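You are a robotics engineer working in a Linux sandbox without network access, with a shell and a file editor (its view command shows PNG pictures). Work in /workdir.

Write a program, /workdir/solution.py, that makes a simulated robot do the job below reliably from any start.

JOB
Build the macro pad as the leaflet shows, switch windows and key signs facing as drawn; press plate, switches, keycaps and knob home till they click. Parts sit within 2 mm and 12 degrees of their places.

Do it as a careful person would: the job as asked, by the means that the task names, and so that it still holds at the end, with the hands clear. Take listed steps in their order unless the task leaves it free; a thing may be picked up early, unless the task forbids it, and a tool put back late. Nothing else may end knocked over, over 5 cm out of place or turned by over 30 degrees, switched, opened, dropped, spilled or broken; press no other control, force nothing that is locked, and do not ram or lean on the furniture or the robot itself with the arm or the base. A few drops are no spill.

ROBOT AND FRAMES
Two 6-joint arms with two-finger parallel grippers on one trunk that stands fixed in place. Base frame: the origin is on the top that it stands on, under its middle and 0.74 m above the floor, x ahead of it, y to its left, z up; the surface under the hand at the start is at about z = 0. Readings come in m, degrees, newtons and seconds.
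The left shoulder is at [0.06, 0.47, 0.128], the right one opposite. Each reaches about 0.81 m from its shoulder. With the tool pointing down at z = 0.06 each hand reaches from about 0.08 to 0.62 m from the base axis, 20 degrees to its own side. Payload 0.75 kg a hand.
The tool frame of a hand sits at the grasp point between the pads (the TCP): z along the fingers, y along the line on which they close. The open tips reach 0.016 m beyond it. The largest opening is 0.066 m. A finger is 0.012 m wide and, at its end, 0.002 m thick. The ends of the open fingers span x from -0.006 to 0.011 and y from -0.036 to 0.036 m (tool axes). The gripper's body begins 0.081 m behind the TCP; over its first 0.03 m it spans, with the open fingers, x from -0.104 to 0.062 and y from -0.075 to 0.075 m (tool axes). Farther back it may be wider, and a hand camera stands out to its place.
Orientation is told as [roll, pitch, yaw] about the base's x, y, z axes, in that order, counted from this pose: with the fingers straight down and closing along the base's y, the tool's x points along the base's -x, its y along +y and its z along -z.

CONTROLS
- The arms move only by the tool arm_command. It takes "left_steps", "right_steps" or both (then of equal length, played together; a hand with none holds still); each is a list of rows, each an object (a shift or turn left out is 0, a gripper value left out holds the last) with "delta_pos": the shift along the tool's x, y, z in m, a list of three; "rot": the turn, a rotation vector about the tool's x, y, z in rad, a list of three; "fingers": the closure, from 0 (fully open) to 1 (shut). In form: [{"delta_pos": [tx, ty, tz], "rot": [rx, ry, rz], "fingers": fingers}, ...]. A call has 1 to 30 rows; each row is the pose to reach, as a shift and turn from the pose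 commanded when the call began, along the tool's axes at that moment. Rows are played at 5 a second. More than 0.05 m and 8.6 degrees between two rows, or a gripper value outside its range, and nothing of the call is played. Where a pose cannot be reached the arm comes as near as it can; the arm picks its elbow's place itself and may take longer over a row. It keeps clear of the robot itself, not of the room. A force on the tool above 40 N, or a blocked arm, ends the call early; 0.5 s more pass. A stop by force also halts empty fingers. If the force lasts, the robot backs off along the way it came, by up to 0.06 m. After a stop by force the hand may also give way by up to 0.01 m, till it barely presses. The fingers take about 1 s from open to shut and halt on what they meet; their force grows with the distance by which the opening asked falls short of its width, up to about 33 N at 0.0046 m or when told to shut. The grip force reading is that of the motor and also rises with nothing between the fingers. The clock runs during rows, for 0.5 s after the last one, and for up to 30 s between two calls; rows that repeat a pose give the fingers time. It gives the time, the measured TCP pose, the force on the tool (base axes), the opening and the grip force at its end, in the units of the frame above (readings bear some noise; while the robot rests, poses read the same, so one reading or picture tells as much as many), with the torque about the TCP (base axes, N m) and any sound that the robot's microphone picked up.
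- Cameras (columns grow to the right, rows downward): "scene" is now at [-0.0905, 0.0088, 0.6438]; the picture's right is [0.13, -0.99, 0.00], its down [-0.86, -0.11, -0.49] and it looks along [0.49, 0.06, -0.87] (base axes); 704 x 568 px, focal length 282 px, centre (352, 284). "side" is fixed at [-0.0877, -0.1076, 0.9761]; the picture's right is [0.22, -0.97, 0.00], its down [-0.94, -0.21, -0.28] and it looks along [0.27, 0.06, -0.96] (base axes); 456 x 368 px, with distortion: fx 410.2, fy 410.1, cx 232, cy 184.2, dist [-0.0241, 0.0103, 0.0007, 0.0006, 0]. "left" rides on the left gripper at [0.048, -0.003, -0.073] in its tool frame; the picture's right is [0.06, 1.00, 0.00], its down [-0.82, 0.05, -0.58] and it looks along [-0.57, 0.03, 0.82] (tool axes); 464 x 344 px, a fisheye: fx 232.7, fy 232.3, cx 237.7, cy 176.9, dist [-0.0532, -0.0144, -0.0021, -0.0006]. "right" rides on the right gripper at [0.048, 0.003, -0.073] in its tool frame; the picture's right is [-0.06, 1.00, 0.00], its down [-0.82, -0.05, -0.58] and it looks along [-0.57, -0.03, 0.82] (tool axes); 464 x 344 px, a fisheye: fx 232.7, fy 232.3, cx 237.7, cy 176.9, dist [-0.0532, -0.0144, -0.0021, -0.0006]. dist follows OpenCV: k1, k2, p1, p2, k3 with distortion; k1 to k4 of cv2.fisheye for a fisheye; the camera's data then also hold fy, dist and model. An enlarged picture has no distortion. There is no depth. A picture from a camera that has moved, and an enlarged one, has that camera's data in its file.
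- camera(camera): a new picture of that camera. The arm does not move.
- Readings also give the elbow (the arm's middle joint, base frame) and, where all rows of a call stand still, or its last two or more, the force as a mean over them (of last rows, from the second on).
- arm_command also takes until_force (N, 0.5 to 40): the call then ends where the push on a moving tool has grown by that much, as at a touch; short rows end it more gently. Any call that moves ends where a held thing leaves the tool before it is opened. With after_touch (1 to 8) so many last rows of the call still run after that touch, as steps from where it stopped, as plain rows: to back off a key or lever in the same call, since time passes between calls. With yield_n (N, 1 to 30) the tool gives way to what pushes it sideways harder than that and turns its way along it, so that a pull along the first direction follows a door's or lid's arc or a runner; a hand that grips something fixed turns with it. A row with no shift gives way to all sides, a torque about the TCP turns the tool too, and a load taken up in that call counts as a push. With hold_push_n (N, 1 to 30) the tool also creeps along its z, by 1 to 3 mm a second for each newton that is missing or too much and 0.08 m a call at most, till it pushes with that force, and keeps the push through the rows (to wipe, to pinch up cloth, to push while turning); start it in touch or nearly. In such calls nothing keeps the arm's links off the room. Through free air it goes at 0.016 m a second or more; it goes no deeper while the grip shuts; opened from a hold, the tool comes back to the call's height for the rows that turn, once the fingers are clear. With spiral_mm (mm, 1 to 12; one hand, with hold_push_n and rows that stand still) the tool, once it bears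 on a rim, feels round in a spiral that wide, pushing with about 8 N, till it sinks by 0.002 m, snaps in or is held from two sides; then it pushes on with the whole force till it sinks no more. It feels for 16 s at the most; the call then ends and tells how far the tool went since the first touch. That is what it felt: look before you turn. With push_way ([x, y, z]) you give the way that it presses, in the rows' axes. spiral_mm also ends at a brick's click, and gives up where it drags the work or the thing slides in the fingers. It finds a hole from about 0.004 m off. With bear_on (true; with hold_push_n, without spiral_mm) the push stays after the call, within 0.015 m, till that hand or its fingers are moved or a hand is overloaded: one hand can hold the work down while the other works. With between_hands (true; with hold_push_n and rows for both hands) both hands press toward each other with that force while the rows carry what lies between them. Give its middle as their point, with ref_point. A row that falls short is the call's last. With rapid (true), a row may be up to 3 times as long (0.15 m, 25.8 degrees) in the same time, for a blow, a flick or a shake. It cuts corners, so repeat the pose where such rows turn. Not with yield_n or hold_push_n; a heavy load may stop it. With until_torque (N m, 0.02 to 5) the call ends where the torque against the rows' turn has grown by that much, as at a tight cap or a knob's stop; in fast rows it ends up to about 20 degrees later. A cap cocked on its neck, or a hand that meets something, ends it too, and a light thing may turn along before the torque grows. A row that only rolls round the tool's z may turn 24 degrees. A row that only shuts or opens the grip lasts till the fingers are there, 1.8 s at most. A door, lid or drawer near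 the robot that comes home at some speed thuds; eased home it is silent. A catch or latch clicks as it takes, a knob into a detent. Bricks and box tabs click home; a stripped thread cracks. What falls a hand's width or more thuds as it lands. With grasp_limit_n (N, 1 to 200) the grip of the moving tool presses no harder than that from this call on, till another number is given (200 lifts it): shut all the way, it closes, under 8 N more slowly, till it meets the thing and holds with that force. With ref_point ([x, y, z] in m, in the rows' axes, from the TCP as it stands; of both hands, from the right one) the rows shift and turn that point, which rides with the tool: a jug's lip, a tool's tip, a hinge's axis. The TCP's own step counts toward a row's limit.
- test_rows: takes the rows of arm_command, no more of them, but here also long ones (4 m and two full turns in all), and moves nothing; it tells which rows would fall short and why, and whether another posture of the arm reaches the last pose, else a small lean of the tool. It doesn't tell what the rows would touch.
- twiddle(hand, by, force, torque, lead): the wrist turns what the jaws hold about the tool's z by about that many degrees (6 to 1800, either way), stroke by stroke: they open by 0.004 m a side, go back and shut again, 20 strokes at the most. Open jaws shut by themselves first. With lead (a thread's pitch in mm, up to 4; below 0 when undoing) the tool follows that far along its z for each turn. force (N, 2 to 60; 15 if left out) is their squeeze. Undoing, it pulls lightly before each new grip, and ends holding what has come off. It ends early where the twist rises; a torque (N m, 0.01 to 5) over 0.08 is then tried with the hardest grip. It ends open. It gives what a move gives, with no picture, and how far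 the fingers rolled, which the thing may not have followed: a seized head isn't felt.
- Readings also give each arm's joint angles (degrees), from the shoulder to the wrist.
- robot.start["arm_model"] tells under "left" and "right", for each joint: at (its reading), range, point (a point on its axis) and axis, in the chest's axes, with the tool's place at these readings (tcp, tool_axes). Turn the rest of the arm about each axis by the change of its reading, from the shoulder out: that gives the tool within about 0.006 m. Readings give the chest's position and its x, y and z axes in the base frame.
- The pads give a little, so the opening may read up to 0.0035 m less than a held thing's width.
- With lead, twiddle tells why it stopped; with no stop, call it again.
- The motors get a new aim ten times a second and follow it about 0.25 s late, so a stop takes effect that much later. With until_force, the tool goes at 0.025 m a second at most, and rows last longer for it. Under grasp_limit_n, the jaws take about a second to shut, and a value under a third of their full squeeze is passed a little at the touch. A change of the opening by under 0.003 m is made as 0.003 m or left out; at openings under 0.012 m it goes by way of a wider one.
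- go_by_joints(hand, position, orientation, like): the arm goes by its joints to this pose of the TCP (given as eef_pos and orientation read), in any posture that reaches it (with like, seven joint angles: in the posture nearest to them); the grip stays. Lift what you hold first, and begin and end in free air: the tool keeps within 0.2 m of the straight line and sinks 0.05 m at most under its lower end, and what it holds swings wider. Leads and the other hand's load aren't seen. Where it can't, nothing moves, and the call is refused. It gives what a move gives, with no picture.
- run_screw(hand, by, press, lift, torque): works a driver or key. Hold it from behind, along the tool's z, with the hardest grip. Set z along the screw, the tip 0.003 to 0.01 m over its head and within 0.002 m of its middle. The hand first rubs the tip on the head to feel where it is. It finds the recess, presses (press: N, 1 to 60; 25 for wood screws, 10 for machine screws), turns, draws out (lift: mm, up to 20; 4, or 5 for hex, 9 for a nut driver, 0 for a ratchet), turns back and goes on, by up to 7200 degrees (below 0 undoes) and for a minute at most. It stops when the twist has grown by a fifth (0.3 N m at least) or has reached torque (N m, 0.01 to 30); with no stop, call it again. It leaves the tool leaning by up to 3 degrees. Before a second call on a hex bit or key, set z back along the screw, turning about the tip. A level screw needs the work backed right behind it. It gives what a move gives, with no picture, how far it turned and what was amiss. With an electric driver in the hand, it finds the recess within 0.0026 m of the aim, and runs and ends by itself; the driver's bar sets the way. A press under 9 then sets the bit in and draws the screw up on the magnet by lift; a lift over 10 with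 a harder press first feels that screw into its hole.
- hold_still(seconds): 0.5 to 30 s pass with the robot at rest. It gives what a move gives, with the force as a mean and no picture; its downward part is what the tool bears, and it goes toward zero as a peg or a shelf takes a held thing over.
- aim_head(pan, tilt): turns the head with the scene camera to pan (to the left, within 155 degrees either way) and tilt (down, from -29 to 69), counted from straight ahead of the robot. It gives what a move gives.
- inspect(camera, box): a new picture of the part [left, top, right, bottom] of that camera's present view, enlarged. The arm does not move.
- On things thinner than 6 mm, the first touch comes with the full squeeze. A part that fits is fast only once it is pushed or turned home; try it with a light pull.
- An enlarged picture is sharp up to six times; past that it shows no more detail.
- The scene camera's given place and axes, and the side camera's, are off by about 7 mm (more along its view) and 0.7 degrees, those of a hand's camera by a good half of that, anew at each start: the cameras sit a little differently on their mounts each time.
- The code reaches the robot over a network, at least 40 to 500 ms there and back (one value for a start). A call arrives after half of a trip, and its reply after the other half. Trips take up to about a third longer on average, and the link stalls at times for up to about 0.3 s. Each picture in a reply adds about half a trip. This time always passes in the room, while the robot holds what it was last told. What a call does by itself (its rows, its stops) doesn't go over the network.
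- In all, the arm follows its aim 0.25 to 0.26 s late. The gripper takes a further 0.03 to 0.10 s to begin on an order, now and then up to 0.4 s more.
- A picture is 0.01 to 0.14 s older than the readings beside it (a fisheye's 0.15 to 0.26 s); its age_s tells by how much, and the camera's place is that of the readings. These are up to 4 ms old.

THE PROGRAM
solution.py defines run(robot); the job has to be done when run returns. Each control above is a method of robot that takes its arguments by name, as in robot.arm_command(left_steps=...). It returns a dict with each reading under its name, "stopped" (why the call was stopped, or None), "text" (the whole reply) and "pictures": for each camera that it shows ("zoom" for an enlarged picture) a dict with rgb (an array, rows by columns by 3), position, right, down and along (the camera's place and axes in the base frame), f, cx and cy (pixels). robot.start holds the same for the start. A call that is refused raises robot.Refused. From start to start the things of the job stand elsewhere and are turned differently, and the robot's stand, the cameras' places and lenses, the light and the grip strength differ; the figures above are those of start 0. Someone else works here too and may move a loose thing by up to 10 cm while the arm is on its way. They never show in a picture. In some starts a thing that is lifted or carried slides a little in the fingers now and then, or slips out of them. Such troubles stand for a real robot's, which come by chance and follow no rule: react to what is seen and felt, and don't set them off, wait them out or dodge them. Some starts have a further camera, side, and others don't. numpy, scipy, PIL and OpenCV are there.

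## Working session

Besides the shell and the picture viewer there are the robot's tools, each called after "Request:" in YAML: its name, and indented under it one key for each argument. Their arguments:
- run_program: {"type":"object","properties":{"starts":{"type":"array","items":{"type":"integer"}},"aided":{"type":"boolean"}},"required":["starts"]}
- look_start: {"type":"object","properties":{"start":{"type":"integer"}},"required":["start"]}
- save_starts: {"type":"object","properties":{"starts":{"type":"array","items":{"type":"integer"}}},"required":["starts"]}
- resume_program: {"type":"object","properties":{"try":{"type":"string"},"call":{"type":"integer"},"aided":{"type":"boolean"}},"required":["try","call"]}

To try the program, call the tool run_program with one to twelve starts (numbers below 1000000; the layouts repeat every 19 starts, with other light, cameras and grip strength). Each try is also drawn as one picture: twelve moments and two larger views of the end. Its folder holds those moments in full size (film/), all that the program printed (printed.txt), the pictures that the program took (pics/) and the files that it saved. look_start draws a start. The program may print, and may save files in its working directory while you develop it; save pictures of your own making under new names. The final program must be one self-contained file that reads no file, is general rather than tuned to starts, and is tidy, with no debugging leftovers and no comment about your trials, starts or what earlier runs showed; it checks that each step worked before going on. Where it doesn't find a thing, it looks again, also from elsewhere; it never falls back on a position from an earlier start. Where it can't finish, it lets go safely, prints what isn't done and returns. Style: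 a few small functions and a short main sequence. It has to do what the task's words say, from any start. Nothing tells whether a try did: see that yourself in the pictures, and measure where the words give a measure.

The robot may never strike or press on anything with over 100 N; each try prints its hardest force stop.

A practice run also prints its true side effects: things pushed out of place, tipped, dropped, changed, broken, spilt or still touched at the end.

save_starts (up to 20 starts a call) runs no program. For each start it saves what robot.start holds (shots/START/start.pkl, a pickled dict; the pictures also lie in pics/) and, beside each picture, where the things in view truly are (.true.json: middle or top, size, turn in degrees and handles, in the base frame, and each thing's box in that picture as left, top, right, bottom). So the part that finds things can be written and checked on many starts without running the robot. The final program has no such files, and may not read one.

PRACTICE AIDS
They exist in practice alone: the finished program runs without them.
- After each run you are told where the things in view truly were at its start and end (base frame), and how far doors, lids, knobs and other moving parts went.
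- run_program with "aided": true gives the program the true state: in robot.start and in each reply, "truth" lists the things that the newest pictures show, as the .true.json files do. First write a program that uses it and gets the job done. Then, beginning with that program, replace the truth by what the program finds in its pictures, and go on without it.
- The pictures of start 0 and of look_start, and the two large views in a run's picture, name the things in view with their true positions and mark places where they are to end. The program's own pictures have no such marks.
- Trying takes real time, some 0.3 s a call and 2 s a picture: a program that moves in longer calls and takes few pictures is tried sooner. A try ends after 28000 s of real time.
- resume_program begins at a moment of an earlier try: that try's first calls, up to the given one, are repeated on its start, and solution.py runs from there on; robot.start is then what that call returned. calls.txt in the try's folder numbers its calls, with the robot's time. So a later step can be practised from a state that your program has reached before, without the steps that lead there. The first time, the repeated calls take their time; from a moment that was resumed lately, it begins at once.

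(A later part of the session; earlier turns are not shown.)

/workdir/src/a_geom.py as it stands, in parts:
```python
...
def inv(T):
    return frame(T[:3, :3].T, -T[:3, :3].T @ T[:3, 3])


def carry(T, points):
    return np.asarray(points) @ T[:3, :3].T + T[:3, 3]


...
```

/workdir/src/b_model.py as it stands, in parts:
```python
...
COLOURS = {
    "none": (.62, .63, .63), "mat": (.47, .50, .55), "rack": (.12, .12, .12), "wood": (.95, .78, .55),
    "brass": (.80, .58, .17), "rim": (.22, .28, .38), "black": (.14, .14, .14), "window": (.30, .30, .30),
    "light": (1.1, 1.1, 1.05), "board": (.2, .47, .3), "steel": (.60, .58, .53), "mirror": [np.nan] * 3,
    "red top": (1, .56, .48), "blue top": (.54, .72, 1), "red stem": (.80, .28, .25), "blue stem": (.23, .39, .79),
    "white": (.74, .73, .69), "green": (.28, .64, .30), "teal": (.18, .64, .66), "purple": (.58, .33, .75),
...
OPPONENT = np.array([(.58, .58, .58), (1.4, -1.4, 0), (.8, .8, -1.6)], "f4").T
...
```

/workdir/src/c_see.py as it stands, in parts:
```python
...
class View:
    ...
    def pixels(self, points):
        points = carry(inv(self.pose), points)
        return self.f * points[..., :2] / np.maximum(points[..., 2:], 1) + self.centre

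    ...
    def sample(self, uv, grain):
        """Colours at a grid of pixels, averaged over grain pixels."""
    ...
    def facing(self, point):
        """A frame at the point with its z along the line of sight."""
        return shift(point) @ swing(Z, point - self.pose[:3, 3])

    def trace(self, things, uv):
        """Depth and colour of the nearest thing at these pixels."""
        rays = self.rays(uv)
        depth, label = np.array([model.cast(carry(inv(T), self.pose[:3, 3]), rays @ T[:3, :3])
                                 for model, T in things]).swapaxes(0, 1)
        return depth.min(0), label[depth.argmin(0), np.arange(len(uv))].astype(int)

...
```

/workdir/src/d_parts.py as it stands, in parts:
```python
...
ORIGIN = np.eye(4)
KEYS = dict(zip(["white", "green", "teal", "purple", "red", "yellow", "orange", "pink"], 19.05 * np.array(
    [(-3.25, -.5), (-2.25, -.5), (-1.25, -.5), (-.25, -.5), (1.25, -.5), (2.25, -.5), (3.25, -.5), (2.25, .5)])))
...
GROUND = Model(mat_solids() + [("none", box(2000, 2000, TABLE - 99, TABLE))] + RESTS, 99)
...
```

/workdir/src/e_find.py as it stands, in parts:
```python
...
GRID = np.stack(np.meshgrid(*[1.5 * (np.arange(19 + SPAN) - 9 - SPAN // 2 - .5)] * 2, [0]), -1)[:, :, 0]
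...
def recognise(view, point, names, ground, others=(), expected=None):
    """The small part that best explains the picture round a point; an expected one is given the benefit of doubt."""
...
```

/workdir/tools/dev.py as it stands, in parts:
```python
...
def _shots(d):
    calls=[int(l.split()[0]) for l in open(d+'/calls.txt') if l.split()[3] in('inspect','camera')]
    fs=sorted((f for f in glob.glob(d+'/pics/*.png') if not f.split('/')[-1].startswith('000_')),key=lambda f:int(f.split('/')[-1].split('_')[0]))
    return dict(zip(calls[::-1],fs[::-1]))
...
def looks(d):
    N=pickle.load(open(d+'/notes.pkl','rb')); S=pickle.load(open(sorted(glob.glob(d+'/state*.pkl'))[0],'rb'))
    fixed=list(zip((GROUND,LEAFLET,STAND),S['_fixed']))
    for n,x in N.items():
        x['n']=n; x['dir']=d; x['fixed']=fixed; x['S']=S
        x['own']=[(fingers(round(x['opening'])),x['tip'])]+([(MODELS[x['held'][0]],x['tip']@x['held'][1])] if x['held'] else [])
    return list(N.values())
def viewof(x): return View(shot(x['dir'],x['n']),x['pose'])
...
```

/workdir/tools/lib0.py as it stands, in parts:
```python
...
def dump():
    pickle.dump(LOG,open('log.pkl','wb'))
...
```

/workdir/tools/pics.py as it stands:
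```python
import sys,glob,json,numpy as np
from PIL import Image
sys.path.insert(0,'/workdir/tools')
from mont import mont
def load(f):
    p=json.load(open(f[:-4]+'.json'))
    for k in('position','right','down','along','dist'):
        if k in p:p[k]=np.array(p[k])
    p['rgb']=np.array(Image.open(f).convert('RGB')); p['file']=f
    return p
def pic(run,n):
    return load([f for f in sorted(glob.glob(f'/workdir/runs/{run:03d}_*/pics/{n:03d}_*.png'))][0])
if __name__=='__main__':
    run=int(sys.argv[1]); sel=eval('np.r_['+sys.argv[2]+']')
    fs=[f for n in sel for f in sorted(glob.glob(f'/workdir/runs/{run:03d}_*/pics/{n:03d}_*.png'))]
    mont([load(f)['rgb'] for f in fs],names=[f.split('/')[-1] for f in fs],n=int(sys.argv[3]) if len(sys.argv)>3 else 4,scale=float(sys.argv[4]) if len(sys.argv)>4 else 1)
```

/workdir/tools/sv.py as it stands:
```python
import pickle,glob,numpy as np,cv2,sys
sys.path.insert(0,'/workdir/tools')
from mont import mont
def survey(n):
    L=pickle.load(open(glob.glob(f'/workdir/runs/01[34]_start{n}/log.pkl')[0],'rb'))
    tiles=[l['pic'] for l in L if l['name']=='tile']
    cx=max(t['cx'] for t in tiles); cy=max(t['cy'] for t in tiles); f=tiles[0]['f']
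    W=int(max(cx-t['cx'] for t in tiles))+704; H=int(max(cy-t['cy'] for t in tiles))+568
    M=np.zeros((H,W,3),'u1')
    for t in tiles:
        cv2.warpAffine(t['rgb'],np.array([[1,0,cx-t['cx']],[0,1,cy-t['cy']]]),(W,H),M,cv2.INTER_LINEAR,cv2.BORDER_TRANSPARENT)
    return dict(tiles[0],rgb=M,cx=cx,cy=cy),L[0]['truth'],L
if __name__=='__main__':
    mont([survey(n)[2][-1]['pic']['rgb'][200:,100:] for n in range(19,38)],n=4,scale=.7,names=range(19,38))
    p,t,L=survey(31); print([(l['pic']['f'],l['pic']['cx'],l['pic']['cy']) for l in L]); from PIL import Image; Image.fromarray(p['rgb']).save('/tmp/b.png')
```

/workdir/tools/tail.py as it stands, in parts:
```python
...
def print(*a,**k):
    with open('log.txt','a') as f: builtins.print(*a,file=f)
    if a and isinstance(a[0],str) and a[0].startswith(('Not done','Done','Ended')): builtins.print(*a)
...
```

```bash
cd /workdir; grep -v "settled\|  pad \|scan \[[^]]*\]$\|scan \[[^]]*\] knob" runs/044_start60/log.txt | cut -c1-170; grep -c scan runs/044_start60/log.txt
```

```text
== checkpoint 58 built 0 cpu 1
=== step 0 yellow cap attempt 0 call 58
survey plate 0.77 [-195.   59.]; red cap 0.83 [258. -15.]; teal cap 0.82 [ 267. -133.]; green cap 0.80 [185. -14.]; blue switch 0.76 [39. 77.]; red switch 0.74 [ -8. 144.
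    76 right scan [235.  29. -10.] red cap 0.84 [258. -14. -14.] t1; blue switch 0.63 [234.  30. -10.] t2; board 0.43 [222.  42.  -1.] t127;
    88 right scan [162. -95. -14.] white cap 0.58 [162. -93. -14.] t1;
    94 right scan [157. 179. -22.] red switch 0.48 [155. 178. -22.] t103;
    103 left scan [  9. -78. -14.] pink cap 0.81 [ 10. -79. -14.] t0; orange cap 0.74 [-36. -97. -14.] t2;
    108 left scan [-203.  -38.  -11.] green cap 0.38 [-176.  -35.  -11.] t106;
    117 right scan [235.  29. -10.] red cap 0.86 [258. -14. -14.] t0; blue switch 0.70 [235.  30. -10.] t5;
    129 right scan [162. -95. -14.] white cap 0.69 [164. -94. -14.] t1;
    135 right scan [157. 179. -22.] red switch 0.58 [156. 178. -22.] t104; board 0.35 [130. 157.   2.] t131;
    144 left scan [  9. -78. -14.] pink cap 0.76 [  9. -79. -14.] t1; orange cap 0.75 [-36. -97. -14.] t2;
    160 left scan [-159. -161.  -20.] board 0.39 [-139. -120.  -11.] t130;
    170 right scan [275. -98. -10.] teal cap 0.76 [ 268. -132.  -24.] t1;
    206 right scan [ 22. 136. -17.] red switch 0.68 [-10. 143. -20.] t3; board 0.37 [ 15. 166.  -4.] t101; board 0.35 [ 22. 121.  15.] t98;
    215 left scan [-252.  -88.  -10.] board 0.33 [-220. -121.    2.] t104;
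    272 right scan [266. 119. -10.] red switch 0.79 [291. 142. -20.] t2;
    313 right scan [104. 130. -14.] red switch 0.53 [110. 124. -10.] t1; knob 0.51 [ 75. 102. -12.] t0;
    333 right scan [ 103. -121.  -20.] purple cap 0.86 [ 116. -129.  -24.] t1;
    340 right scan [ 266. -111.  -20.] teal cap 0.88 [ 269. -130.  -24.] t0;
    357 left scan [  0. -70. -14.] orange cap 0.83 [-36. -98. -14.] t1; pink cap 0.60 [  9. -80. -13.] t3;
    363 left scan [  0.  70. -14.] blue switch 0.70 [ 39.  76. -10.] t1; blue switch 0.54 [-37.  91. -10.] t3; board 0.53 [ 14. 104.  11.] t87; board 0.39 [ 24. 100.   7.
    381 left scan [-70. -70. -14.] orange cap 0.83 [-35. -98. -14.] t2;
    386 left scan [-70.  70. -14.] blue switch 0.76 [-35.  91. -10.] t2;
    402 right scan [ 70.  70. -14.] blue switch 0.50 [ 38.  76. -10.] t1; knob 0.49 [ 75. 102. -12.] t0;
    427 right scan [  0. 140. -24.] red switch 0.61 [-10. 143. -20.] t3;
    433 right scan [140.   0. -14.] green cap 0.84 [185. -14. -14.] t1;
    448 left scan [-140.   70.   -7.] board 0.42 [-147.  108.   -1.] t105;
    468 left scan [  70. -140.  -24.] purple cap 0.73 [ 117. -130.  -24.] t0;
    478 right scan [ 70. 140. -24.] red switch 0.64 [110. 124. -10.] t2;
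    484 right scan [140. -70. -14.] white cap 0.80 [163. -93. -14.] t1;
    490 right scan [140.  70. -14.] blue switch 0.57 [129.  77. -10.] t3; board 0.36 [174.  87.  -1.] t133;
    517 right scan [ 140. -140.  -24.] purple cap 0.79 [ 116. -129.  -24.] t2;
    524 right scan [140. 140. -24.] red switch 0.61 [156. 178. -22.] t105; red switch 0.47 [110. 124. -10.] t1; board 0.43 [147. 146.  -8.] t105;
    542 right scan [210.   0. -14.] green cap 0.76 [185. -14. -14.] t1; blue switch 0.61 [235.  29. -10.] t1;
    551 left scan [-210.  -70.  -14.] green cap 0.36 [-204.  -40.  -11.] t100;
    586 right scan [210.  70. -14.] blue switch 0.68 [235.  30. -10.] t3;
    603 left scan [-210.  140.  -24.] board 0.54 [-227.  140.   12.] t95; board 0.38 [-221.  176.   -8.] t105;
    650 right scan [280.   0. -14.] red cap 0.82 [257. -15. -14.] t1; board 0.64 [289.  -0.  13.] t86;
    665 left scan [-280.   70.  -14.] board 0.37 [-301.   94.  -10.] t104;
    694 right scan [280.  70. -14.] board 0.36 [290.  84.  16.] t84;
Not done 
== checkpoint 704 built 0 cpu 724
Ended 0 calls 704 cpu 724
83
```

```bash
cd /workdir; grep survey runs/044_start60/log.txt | cut -c1-900; head -5 runs/044_start60/calls.txt; cat > /tmp/m9.py <<'EOF'
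exec(open('/workdir/tools/dev.py').read())
def mosaic9(d,first):
    S=_shots(d); ns=[n for n in sorted(S) if n>=first][:9]; tiles=[load(S[n]) for n in ns]; print(ns)
    centres = np.array([(tile["cx"], tile["cy"]) for tile in tiles]); offsets = centres.max(0) - centres
    rgb = np.zeros((*(offsets.max(0)[::-1] + tiles[0]["rgb"].shape[:2]).astype(int), 3), "u1")
    for tile, offset in zip(tiles, offsets):
        cv2.warpAffine(tile["rgb"], np.c_[np.eye(2), offset], rgb.shape[1::-1], rgb, borderMode=cv2.BORDER_TRANSPARENT)
    return dict(tiles[0], rgb=rgb)
if len(sys.argv)>2:
    p=mosaic9('/workdir/runs/'+sys.argv[1],int(sys.argv[2])); im=Image.fromarray(p['rgb']); print(im.size); im.resize((1300,int(1300*im.size[1]/im.size[0]))).save('/tmp/a.png')
EOF
python3 /tmp/m9.py 044_start60 59
```

```text
survey plate 0.77 [-195.   59.]; red cap 0.83 [258. -15.]; teal cap 0.82 [ 267. -133.]; green cap 0.80 [185. -14.]; blue switch 0.76 [39. 77.]; red switch 0.74 [ -8. 144.]; orange cap 0.74 [-36. -97.]; purple cap 0.73 [ 115. -131.]; red switch 0.72 [293. 142.]; blue switch 0.71 [-36.  92.]; blue switch 0.68 [235.  29.]; orange cap 0.65 [  74. -245.]; white cap 0.61 [162. -95.]; red switch 0.60 [157. 179.]; pink cap 0.58 [  9. -78.]; green cap 0.38 [-203.  -38.]; green cap 0.35 [-201.  -57.]; knob 0.33 [-159. -161.]; knob 0.33 [275. -98.]; knob 0.32 [-276.  -97.]; green cap 0.32 [-199.  -76.]; green cap 0.31 [-198.  -86.]; green cap 0.31 [-177.  -30.]; white cap 0.30 [ 22. 136.];
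1 1.3 s aim_head
2 2.3 s go_by_joints
3 4.6 s go_by_joints
4 5.6 s go_by_joints
5 7.2 s go_by_joints
[62, 63, 64, 65, 66, 67, 68, 69, 70]
(2039, 1664)
```

View /tmp/a.png

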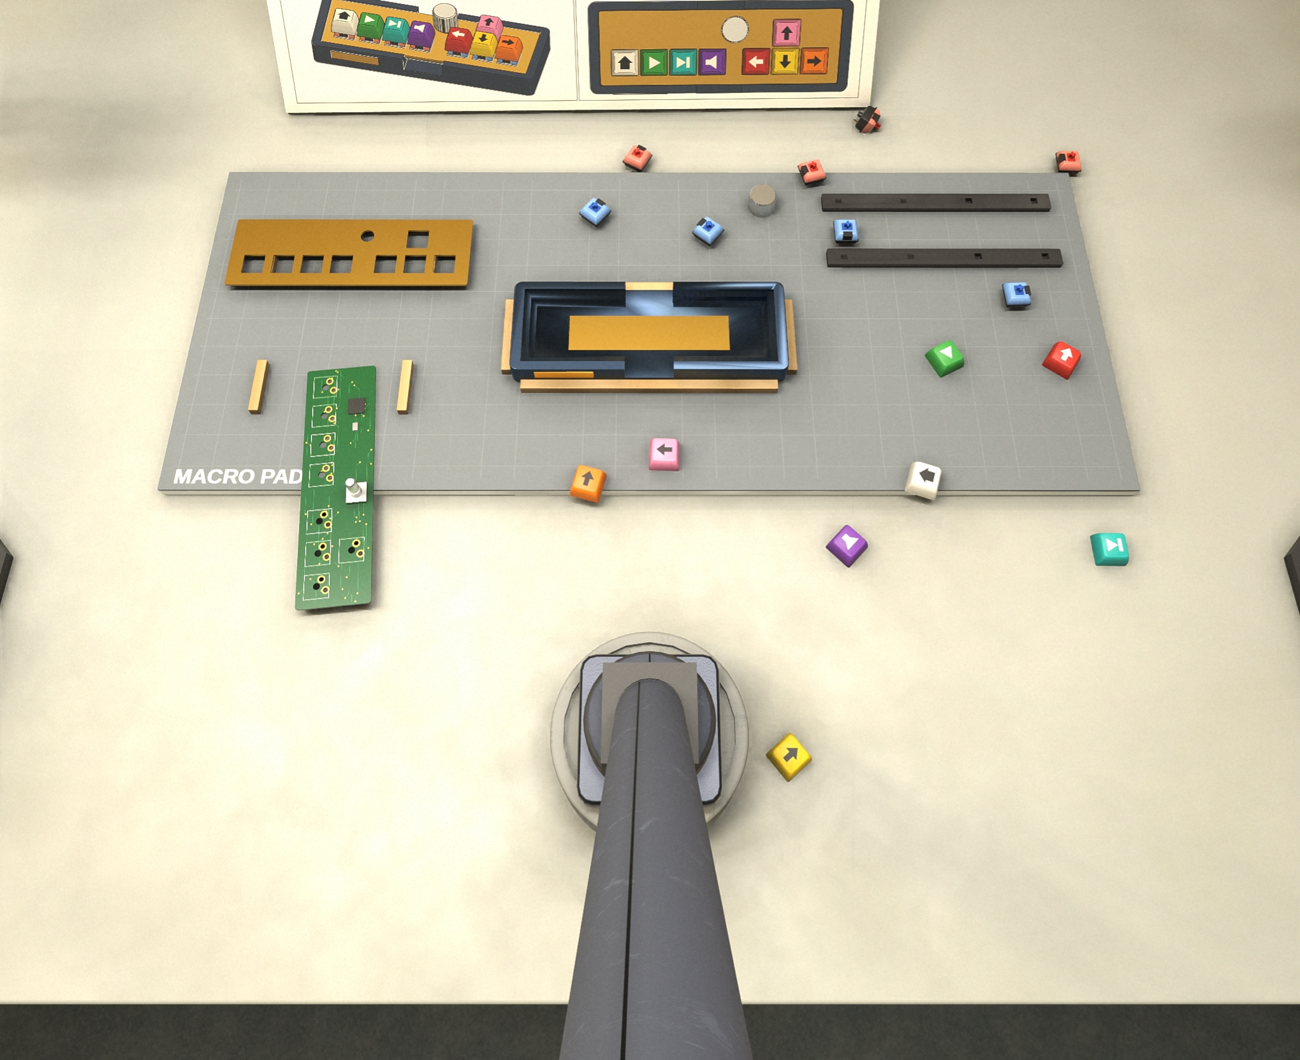

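```bash
cd /workdir; cat > /tmp/caps4.py <<'EOF'
exec(open('/workdir/tools/dev.py').read())
D=[x for x in pickle.load(open('/tmp/caps.pkl','rb')) if x[0].split('/')[-1][:3] in('043','034') and x[4]=='scan' and x[6]>.45]
D=D[int(sys.argv[1])::2]
ground=[(GROUND,ORIGIN)]; Ls={}; out=[]
caps=[c+' cap' for c in KEYS]
for d,n,name,p,k,t,s in D:
    if d not in Ls: Ls[d]={x['n']:x for x in looks(d)}
    if n not in Ls[d]: continue
    v=viewof(Ls[d][n]); own=Ls[d][n]['own']
    q=recognise(v,p,[name],ground,own)
    r=recognise(v,p,[c for c in caps if c!=name],ground,own)
    # mean body colour
    uv=v.pixels(carry(v.facing(q.middle),GRID).reshape(-1,3)); lab=v.trace([q.thing,*own],uv)[1]
    col=v.sample(uv[None],1)[0]@np.linalg.inv(OPPONENT); names=np.array(list(COLOURS))[lab]
    body=np.median(col[np.char.startswith(names,name.split()[0])],0); bg=np.median(col[lab==0],0)
    out.append((d.split('/')[-1],n,name,t,q.score,r.name,r.score,p[2]<-20,body,bg))
pickle.dump(out,open('/tmp/c4_%s.pkl'%sys.argv[1],'wb'))
EOF
(OMP_NUM_THREADS=1 timeout 560 python3 /tmp/caps4.py 0 &  OMP_NUM_THREADS=1 timeout 560 python3 /tmp/caps4.py 1; wait); python3 - <<'EOF'
import pickle,numpy as np
np.set_printoptions(precision=2,suppress=True,linewidth=170)
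O=sum((pickle.load(open('/tmp/c4_%d.pkl'%i,'rb')) for i in (0,1)),[]); print(len(O))
for o in sorted(O,key=lambda o:o[4]-o[6])[:25]: print(*o[:4],'%.2f'%o[4],o[5],'%.2f'%o[6],*o[7:])
for name in sorted({o[2] for o in O}):
    c=np.array([o[8] for o in O if o[2]==name]); c=c/np.linalg.norm(c,axis=1)[:,None]; print(name,len(c),c.min(0),c.mean(0),c.max(0))
EOF
```

```text
304
034_start53 1159 orange cap 179 0.56 yellow cap 0.56 False [0.54 0.36 0.28] [0.5  0.5  0.48]
043_start60 1512 yellow cap 105 0.69 orange cap 0.68 True [0.81 0.74 0.35] [0.7  0.7  0.65]
043_start45 1318 orange cap 179 0.70 red cap 0.68 True [0.51 0.39 0.3 ] [0.61 0.6  0.58]
034_start53 1281 orange cap 1 0.81 yellow cap 0.79 False [0.65 0.46 0.27] [0.5 0.5 0.5]
034_start41 1208 yellow cap 1 0.75 orange cap 0.73 True [0.86 0.8  0.43] [0.82 0.81 0.78]
034_start53 1217 orange cap 179 0.69 yellow cap 0.67 False [0.56 0.4  0.24] [0.5  0.5  0.51]
043_start49 787 orange cap 3 0.73 yellow cap 0.71 False [0.55 0.4  0.21] [0.43 0.44 0.43]
043_start57 1402 yellow cap 177 0.73 orange cap 0.70 True [0.51 0.44 0.2 ] [0.56 0.53 0.48]
034_start53 998 yellow cap 2 0.80 orange cap 0.77 True [0.78 0.7  0.37] [0.67 0.66 0.64]
043_start46 1405 yellow cap 178 0.83 orange cap 0.80 True [0.64 0.58 0.31] [0.69 0.69 0.65]
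043_start57 1441 yellow cap 108 0.58 orange cap 0.56 False [0.58 0.52 0.26] [0.52 0.52 0.51]
034_start41 1404 yellow cap 1 0.81 orange cap 0.78 True [0.86 0.79 0.43] [0.76 0.74 0.72]
043_start63 980 orange cap 1 0.77 yellow cap 0.74 False [0.78 0.57 0.37] [0.56 0.56 0.57]
043_start61 2039 orange cap 1 0.72 yellow cap 0.68 False [0.57 0.41 0.21] [0.43 0.43 0.41]
034_start41 2345 yellow cap 0 0.83 orange cap 0.80 True [0.9  0.83 0.44] [0.8  0.78 0.75]
043_start49 1308 orange cap 0 0.81 yellow cap 0.77 False [0.65 0.47 0.28] [0.5  0.51 0.52]
034_start48 1025 yellow cap 179 0.77 orange cap 0.73 False [0.48 0.43 0.12] [0.51 0.52 0.51]
034_start41 1726 yellow cap 0 0.83 orange cap 0.80 True [0.91 0.84 0.45] [0.81 0.8  0.77]
043_start59 1300 yellow cap 0 0.76 orange cap 0.72 True [0.77 0.68 0.35] [0.71 0.68 0.65]
043_start60 1464 yellow cap 1 0.84 orange cap 0.80 True [0.82 0.76 0.39] [0.73 0.72 0.68]
034_start41 2440 yellow cap 1 0.84 orange cap 0.81 True [0.88 0.81 0.44] [0.73 0.71 0.68]
034_start41 1115 yellow cap 0 0.84 orange cap 0.80 True [0.89 0.82 0.43] [0.79 0.78 0.74]
043_start45 1183 yellow cap 1 0.83 orange cap 0.79 False [0.72 0.66 0.35] [0.58 0.59 0.6 ]
034_start41 1820 yellow cap 1 0.84 orange cap 0.80 True [0.9  0.82 0.45] [0.75 0.73 0.69]
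034_start54 1291 orange cap 1 0.85 yellow cap 0.81 False [0.73 0.53 0.3 ] [0.51 0.52 0.5 ]
green cap 31 [0.46 0.69 0.45] [0.5  0.71 0.49] [0.52 0.77 0.52]
orange cap 49 [0.72 0.51 0.28] [0.76 0.55 0.34] [0.78 0.57 0.42]
pink cap 49 [0.63 0.5  0.52] [0.66 0.51 0.55] [0.69 0.52 0.58]
purple cap 28 [0.57 0.44 0.63] [0.59 0.46 0.66] [0.62 0.48 0.68]
red cap 27 [0.75 0.43 0.36] [0.79 0.46 0.41] [0.83 0.48 0.45]
teal cap 35 [0.37 0.65 0.6 ] [0.39 0.66 0.64] [0.44 0.68 0.66]
white cap 38 [0.58 0.58 0.52] [0.6  0.58 0.55] [0.62 0.59 0.57]
yellow cap 47 [0.68 0.62 0.19] [0.7  0.64 0.32] [0.74 0.65 0.35]
```

```bash
cd /workdir; ls; wc -l src/*.py; cat tools/mk.sh; cat tools/final.sh
```

```text
old
pics
runs
shots
solution.py
src
start0
tools
   69 src/a_geom.py
   86 src/b_model.py
  126 src/c_see.py
  107 src/d_parts.py
  207 src/e_find.py
  261 src/f_arm.py
  280 src/g_bench.py
  270 src/h_job.py
 1406 total
#!/bin/bash
# mk.sh ["args of main"] : development build
cd /workdir; cat src/*.py tools/tail.py > solution.py; echo "def run(robot): main(robot${1:+,$1})" >> solution.py; python3 -m pyflakes solution.py 2>/dev/null | grep -v "redefin\|unused"; python3 -c "import solution"
#!/bin/bash
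cd /workdir; cat src/*.py | grep -v '#D$' > solution.py; python3 -m pyflakes solution.py; python3 -c "import solution"; wc solution.py; awk 'length>125' solution.py | wc -l
```

```bash
cd /workdir; cat src/e_find.py
```

```text
# ---------------------------------------------------------------- recognising loose parts

SURE, SPAN = .4, 11  # the score from which a part counts as seen; the shifts over which patterns are compared
GRID = np.stack(np.meshgrid(*[1.5 * (np.arange(19 + SPAN) - 9 - SPAN // 2 - .5)] * 2, [0]), -1)[:, :, 0]
INNER = GRID[2:-2, 2:-2]


@dataclass(eq=False)
class Part:
    name: str
    pose: np.ndarray
    score: float
    model = property(lambda self: MODELS[self.name])
    thing = property(lambda self: (self.model, self.pose))
    middle = property(lambda self: carry(self.pose, self.model.middle))


def patterns(patches):
    """Band-passed brightness and colour of square patches, for every shift of a window, as unit vectors."""
    patches = np.asarray(patches, "f4")
    bands = gaussian_filter(patches, (0, .6, .6, 0)) - gaussian_filter(patches, (0, 3, 3, 0))
    windows = np.lib.stride_tricks.sliding_window_view(bands, (20, 20), (1, 2))
    return unit(windows.reshape(*windows.shape[:3], -1))


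def drawing(model, axes):
    """The pattern of the model as seen along the z of these axes."""
    points = carry(shift(model.middle) @ axes, INNER.reshape(-1, 3) - 30 * Z)
    points = np.vstack([points + axes[:3, :2] @ d for d in ((.2, .55), (-.55, .2), (-.2, -.55), (.55, -.2))])
    labels = model.cast(points, np.tile(axes[:3, 2], (len(points), 1)))[1]
    return patterns([TINT[labels].reshape(4, *INNER.shape).mean(0)])[0, 3, 3]


@lru_cache(None)
def gallery(name, n=200):
    z, around = np.linspace(-1, 1, 2 * n + 1)[1::2], np.arange(n) * np.pi * (3 - 5 ** .5)
    axes = [swing(Z, (r * np.cos(a), r * np.sin(a), h)) for h, r, a in zip(z, np.sqrt(1 - z * z), around)]
    return axes, np.array([drawing(MODELS[name], a) for a in axes])


def patches(view, frames):
    uv = np.vstack([view.pixels(carry(T, GRID)) for T in frames])
    return patterns(view.sample(uv, .75 * view.f / view.depth(frames[0][:3, 3])).reshape(-1, *GRID.shape))


def rest_near(name, T):
    """The turn that takes the part into the nearest pose in which it rests on a level top."""
    tilts = (0, 31, 73, 90, 106, 123) if name in SWITCHES else (0, 102, 180)
    ups = np.array([(turn(Z * side) @ turn(X * tilt))[:3, 2] for tilt in tilts for side in range(0, 360, 90)])
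    return swing(T[:3, :3] @ ups[np.argmax(ups @ T[2, :3])], Z)


def toppled(part):
    """The part as it comes to rest when it is let go."""
    rest = rest_near(part.name, part.pose) if part.name in SMALL else ORIGIN
    return Part(part.name, shift(part.middle) @ rest @ shift(-part.middle) @ part.pose, part.score)


def matched(view, name, guess, others=()):
    """The small part fitted from this guess, scored by its outline, its likeness and how well it rests."""
    model = MODELS[name]
    T, score = view.fit(model, guess, others, slack=(8, 15))
    sight = view.facing(carry(T, model.middle))
    score *= drawing(model, frame((inv(T) @ sight)[:3, :3])) @ patches(view, [sight])[0, SPAN // 2, SPAN // 2]
    return Part(name, T, score * np.interp(length(twist(rest_near(name, T))), (4, 12), (1, .85)))


def quarters(T):
    return [T @ turn(Z * a) for a in range(0, 360, 90)]


def best(parts):
    return max(parts, key=lambda part: part.score, default=None)


def apart(part, others, distance):
    return all(length(part.middle - other.middle) > distance for other in others)


def refit(view, part, reach, others):
    """The part fitted anew near where it is thought to be; a small one may turn out to face another way."""
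    if part.name in FLAT:
        guesses = [part.pose @ turn(v) for v in product((0, -6, 6), (0, -6, 6), (0, -4, 4))]
        reaches = (5, 4, 3, 2, 1.2, .8, .5)
        return Part(part.name, *view.seek(part.model, guesses, reach, others, 6, reaches=reaches, slack=(10, 8)))
    ways = quarters(view.seek(part.model, [part.pose], reach, others, slack=(3, 2))[0])
    scores = [matched(view, part.name, T, others).score for T in ways] if part.name != "knob" else 0
    way = ways[np.argmax(np.multiply(scores, (1.1, 1, 1, 1)))]
    return Part(part.name, *view.fit(part.model, way, others, slack=(3, 2)))


def heights(points, things):
    """The height of the topmost thing under or over each point."""
    above, down = np.c_[points[:, :2], np.full(len(points), 99)], np.tile(-Z, (len(points), 1))
    return 99 - np.min([model.cast(carry(inv(T), above), down @ T[:3, :3])[0] for model, T in things], 0)


def drop(model, T, ground):
    """How far the model can sink till it rests on the ground under its middle."""
    corners, inner = carry(T, model.corners), carry(T, (model.corners + model.middle) / 2)
    return (corners[:, 2] - heights(inner, ground)).min()


def rested(view, model, T, ground):
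    """The pose slid along the line of sight till the model lies on the ground."""
    sight = carry(T, model.middle) - view.pose[:3, 3]
    for _ in range(3):
        T = shift(-sight / sight[2] * drop(model, T, ground)) @ T
    return T


def knob_at(view, point, ground, others=()):
    """The knob, standing or lying near a point. It is a mirror, so only the run of its edges tells."""
    model, lying = MODELS["knob"], [turn(Z * a) @ turn(90 * X) for a in range(0, 180, 10)]
    centred = shift(-model.middle)
    guesses = [shift(point) @ rest @ centred for rest in (ORIGIN, *lying)]
    for reach in (12, 5):
        found = view.slide(model, [rested(view, model, T, ground) for T in guesses], reach, others)
        guesses = [T for T, _ in found[:2]]
    T, score = found[0]
    far, near = sorted((T, T @ inv(centred) @ turn(180 * X) @ centred), key=lambda T: T[:3, 2] @ (T - view.pose)[:3, 3])
    return Part("knob", near if view.slide(BORE, [near], 2, others)[0][1] > .45 else far, 1.1 * score)


def likenesses(view, point, names):
    """Guesses at the small part round a point, from a gallery of its looks."""
    frames = [view.facing(point) @ turn(Z * roll) for roll in range(0, 360, 15)]
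    seen = patches(view, frames).reshape(24 * SPAN ** 2, -1)
    for name in (name for name in names if name != "knob"):
        axes, drawn = gallery(name)
        match = (drawn @ seen.T).reshape(-1, SPAN ** 2)
        for k in np.argsort(-match.max(1))[:40]:
            v, u = 1.5 * (np.array(divmod(match[k].argmax(), SPAN)) - SPAN // 2)
            T, centred = frames[k % 24] @ shift(u, v, 0) @ inv(axes[k // 24]), shift(-MODELS[name].middle)
            rest, score = rest_near(name, T), match[k].max()
            yield Part(name, T @ centred, score - .1)
            yield Part(name, shift(T[:3, 3]) @ rest @ frame(T[:3, :3]) @ centred, score - length(twist(rest)) / 150)


def recognise(view, point, names, ground, others=(), expected=None):
    """The small part that best explains the picture round a point; an expected one is given the benefit of doubt."""
    distinct = []
    for guess in sorted(likenesses(view, point, names), key=lambda part: -part.score):
        if len(distinct) < 7 and not any(other.name == guess.name and (
                other.pose * guess.pose)[:3, :3].sum(0).min() > .96 for other in distinct):
            distinct.append(guess)
    found = [matched(view, guess.name, guess.pose, others) for guess in distinct]
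    if expected and expected.name != "knob":
        guess, _ = view.slide(expected.model, quarters(expected.pose), 10, others)[0]
        found.append(matched(view, expected.name, guess, others))
        found[-1].score *= 1.15
    if "knob" in names and all(part.score < SURE for part in found):
        found.append(knob_at(view, point, ground, others))
    return best(found)


class Plan:
    """A picture laid out on a level plane, one cell to the mm."""

    def __init__(self, view, xs, ys, height=MAT):
        self.view, self.points = view, np.stack(np.meshgrid(np.arange(*xs), np.arange(*ys), [height]), -1)[:, :, 0]
        self.uv = view.pixels(self.points)
        self.colour = view.sample(self.uv, view.f / view.depth(self.points.mean((0, 1))))
        self.free = ((self.uv > 30) & (self.uv < view.size - 30)).all(2)

    def hide(self, things):
        """Leave out the cells that show these things."""
        label = self.view.trace(things, self.uv[::2, ::2].reshape(-1, 2))[1].reshape(self.uv[::2, ::2].shape[:2])
        hidden = cv2.erode(cv2.dilate((label > 2).astype("u1"), np.ones((9, 9))), np.ones((7, 7)))
        self.free &= cv2.resize(hidden, self.free.shape[::-1]) == 0

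    def flat_part(self, name, others=()):
        """The board or the plate, found by the pattern of its eight key holes."""
        weights, size, contrast = FLAT[name]
        shade = (100 + 150 * self.colour @ np.linalg.solve(OPPONENT, weights)).astype("u1")
        holes = contrast(cv2.medianBlur(shade, size), shade).clip(5, 30) - 5.
        holes = cv2.GaussianBlur(holes * self.free, (0, 0), 2.5)
        holes, (h, w), found = np.pad(np.sqrt(holes), 90), holes.shape, []
        for yaw, stretch in product(range(0, 360, 3), np.arange(.88, 1.13, .04)):
            cells = (np.add(list(KEYS.values()), [[(0, 2)], [(9.5, 2)]]) * [stretch, 1]) @ turn(-yaw * Z)[:2, :2]
            on, between = (sum(holes[v:v + h:2, u:u + w:2] for u, v in row) for row in (cells + 90.5).astype(int))
            k = np.unravel_index((on - between).argmax(), on.shape)
            found.append((on[k] - between[k], yaw, self.points[::2, ::2][k]))
        _, yaw, point = max(found, key=lambda triple: triple[0])
        guesses = [shift(point) @ turn(Z * (yaw + c)) @ turn((a, b, 0))
                   for a in (-10, 0, 10) for b in (-12, -6, 0, 6, 12) for c in range(-6, 7, 2)]
        part = Part(name, *self.view.seek(MODELS[name], guesses, 6, others, 6, reaches=(3, 2, 1.5, 1, 1), slack=(8, 8)))
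        return best([part, refit(self.view, part, 6, others)])

    def small_parts(self, names, ground, others=(), most=50, first=(), expected=None):
        """What lies at the points named first and at the spots that stand out from their surroundings."""
        levels = (128 + 120 * (self.colour - [1, 0, 0])).clip(0, 255).astype("u1")
        odd = np.minimum(length(cv2.absdiff(levels, cv2.medianBlur(levels, 45))) / 12, 1)
        lines = np.maximum(*(cv2.morphologyEx(odd, cv2.MORPH_OPEN, np.ones(k)) for k in ((1, 61), (61, 1))))
        odd, found = cv2.morphologyEx(odd - lines, cv2.MORPH_OPEN, np.ones((3, 3))).astype("f4"), []
        while len(found) < most:
            spots = cv2.GaussianBlur(odd * self.free, (0, 0), 5)
            if spots.max() < .2 and len(found) >= len(first):
                break
            point = first[len(found)] if len(found) < len(first) else self.points.reshape(-1, 3)[spots.argmax()]
            found.append(part := recognise(self.view, point, names, ground, others, None if found else expected))
            self.free &= length(self.points - point) > 8
            if part.score > SURE:
                self.hide([part.thing])
        found.sort(key=lambda part: -part.score)
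        return [part for i, part in enumerate(found) if apart(part, found[:i], 11)]
```

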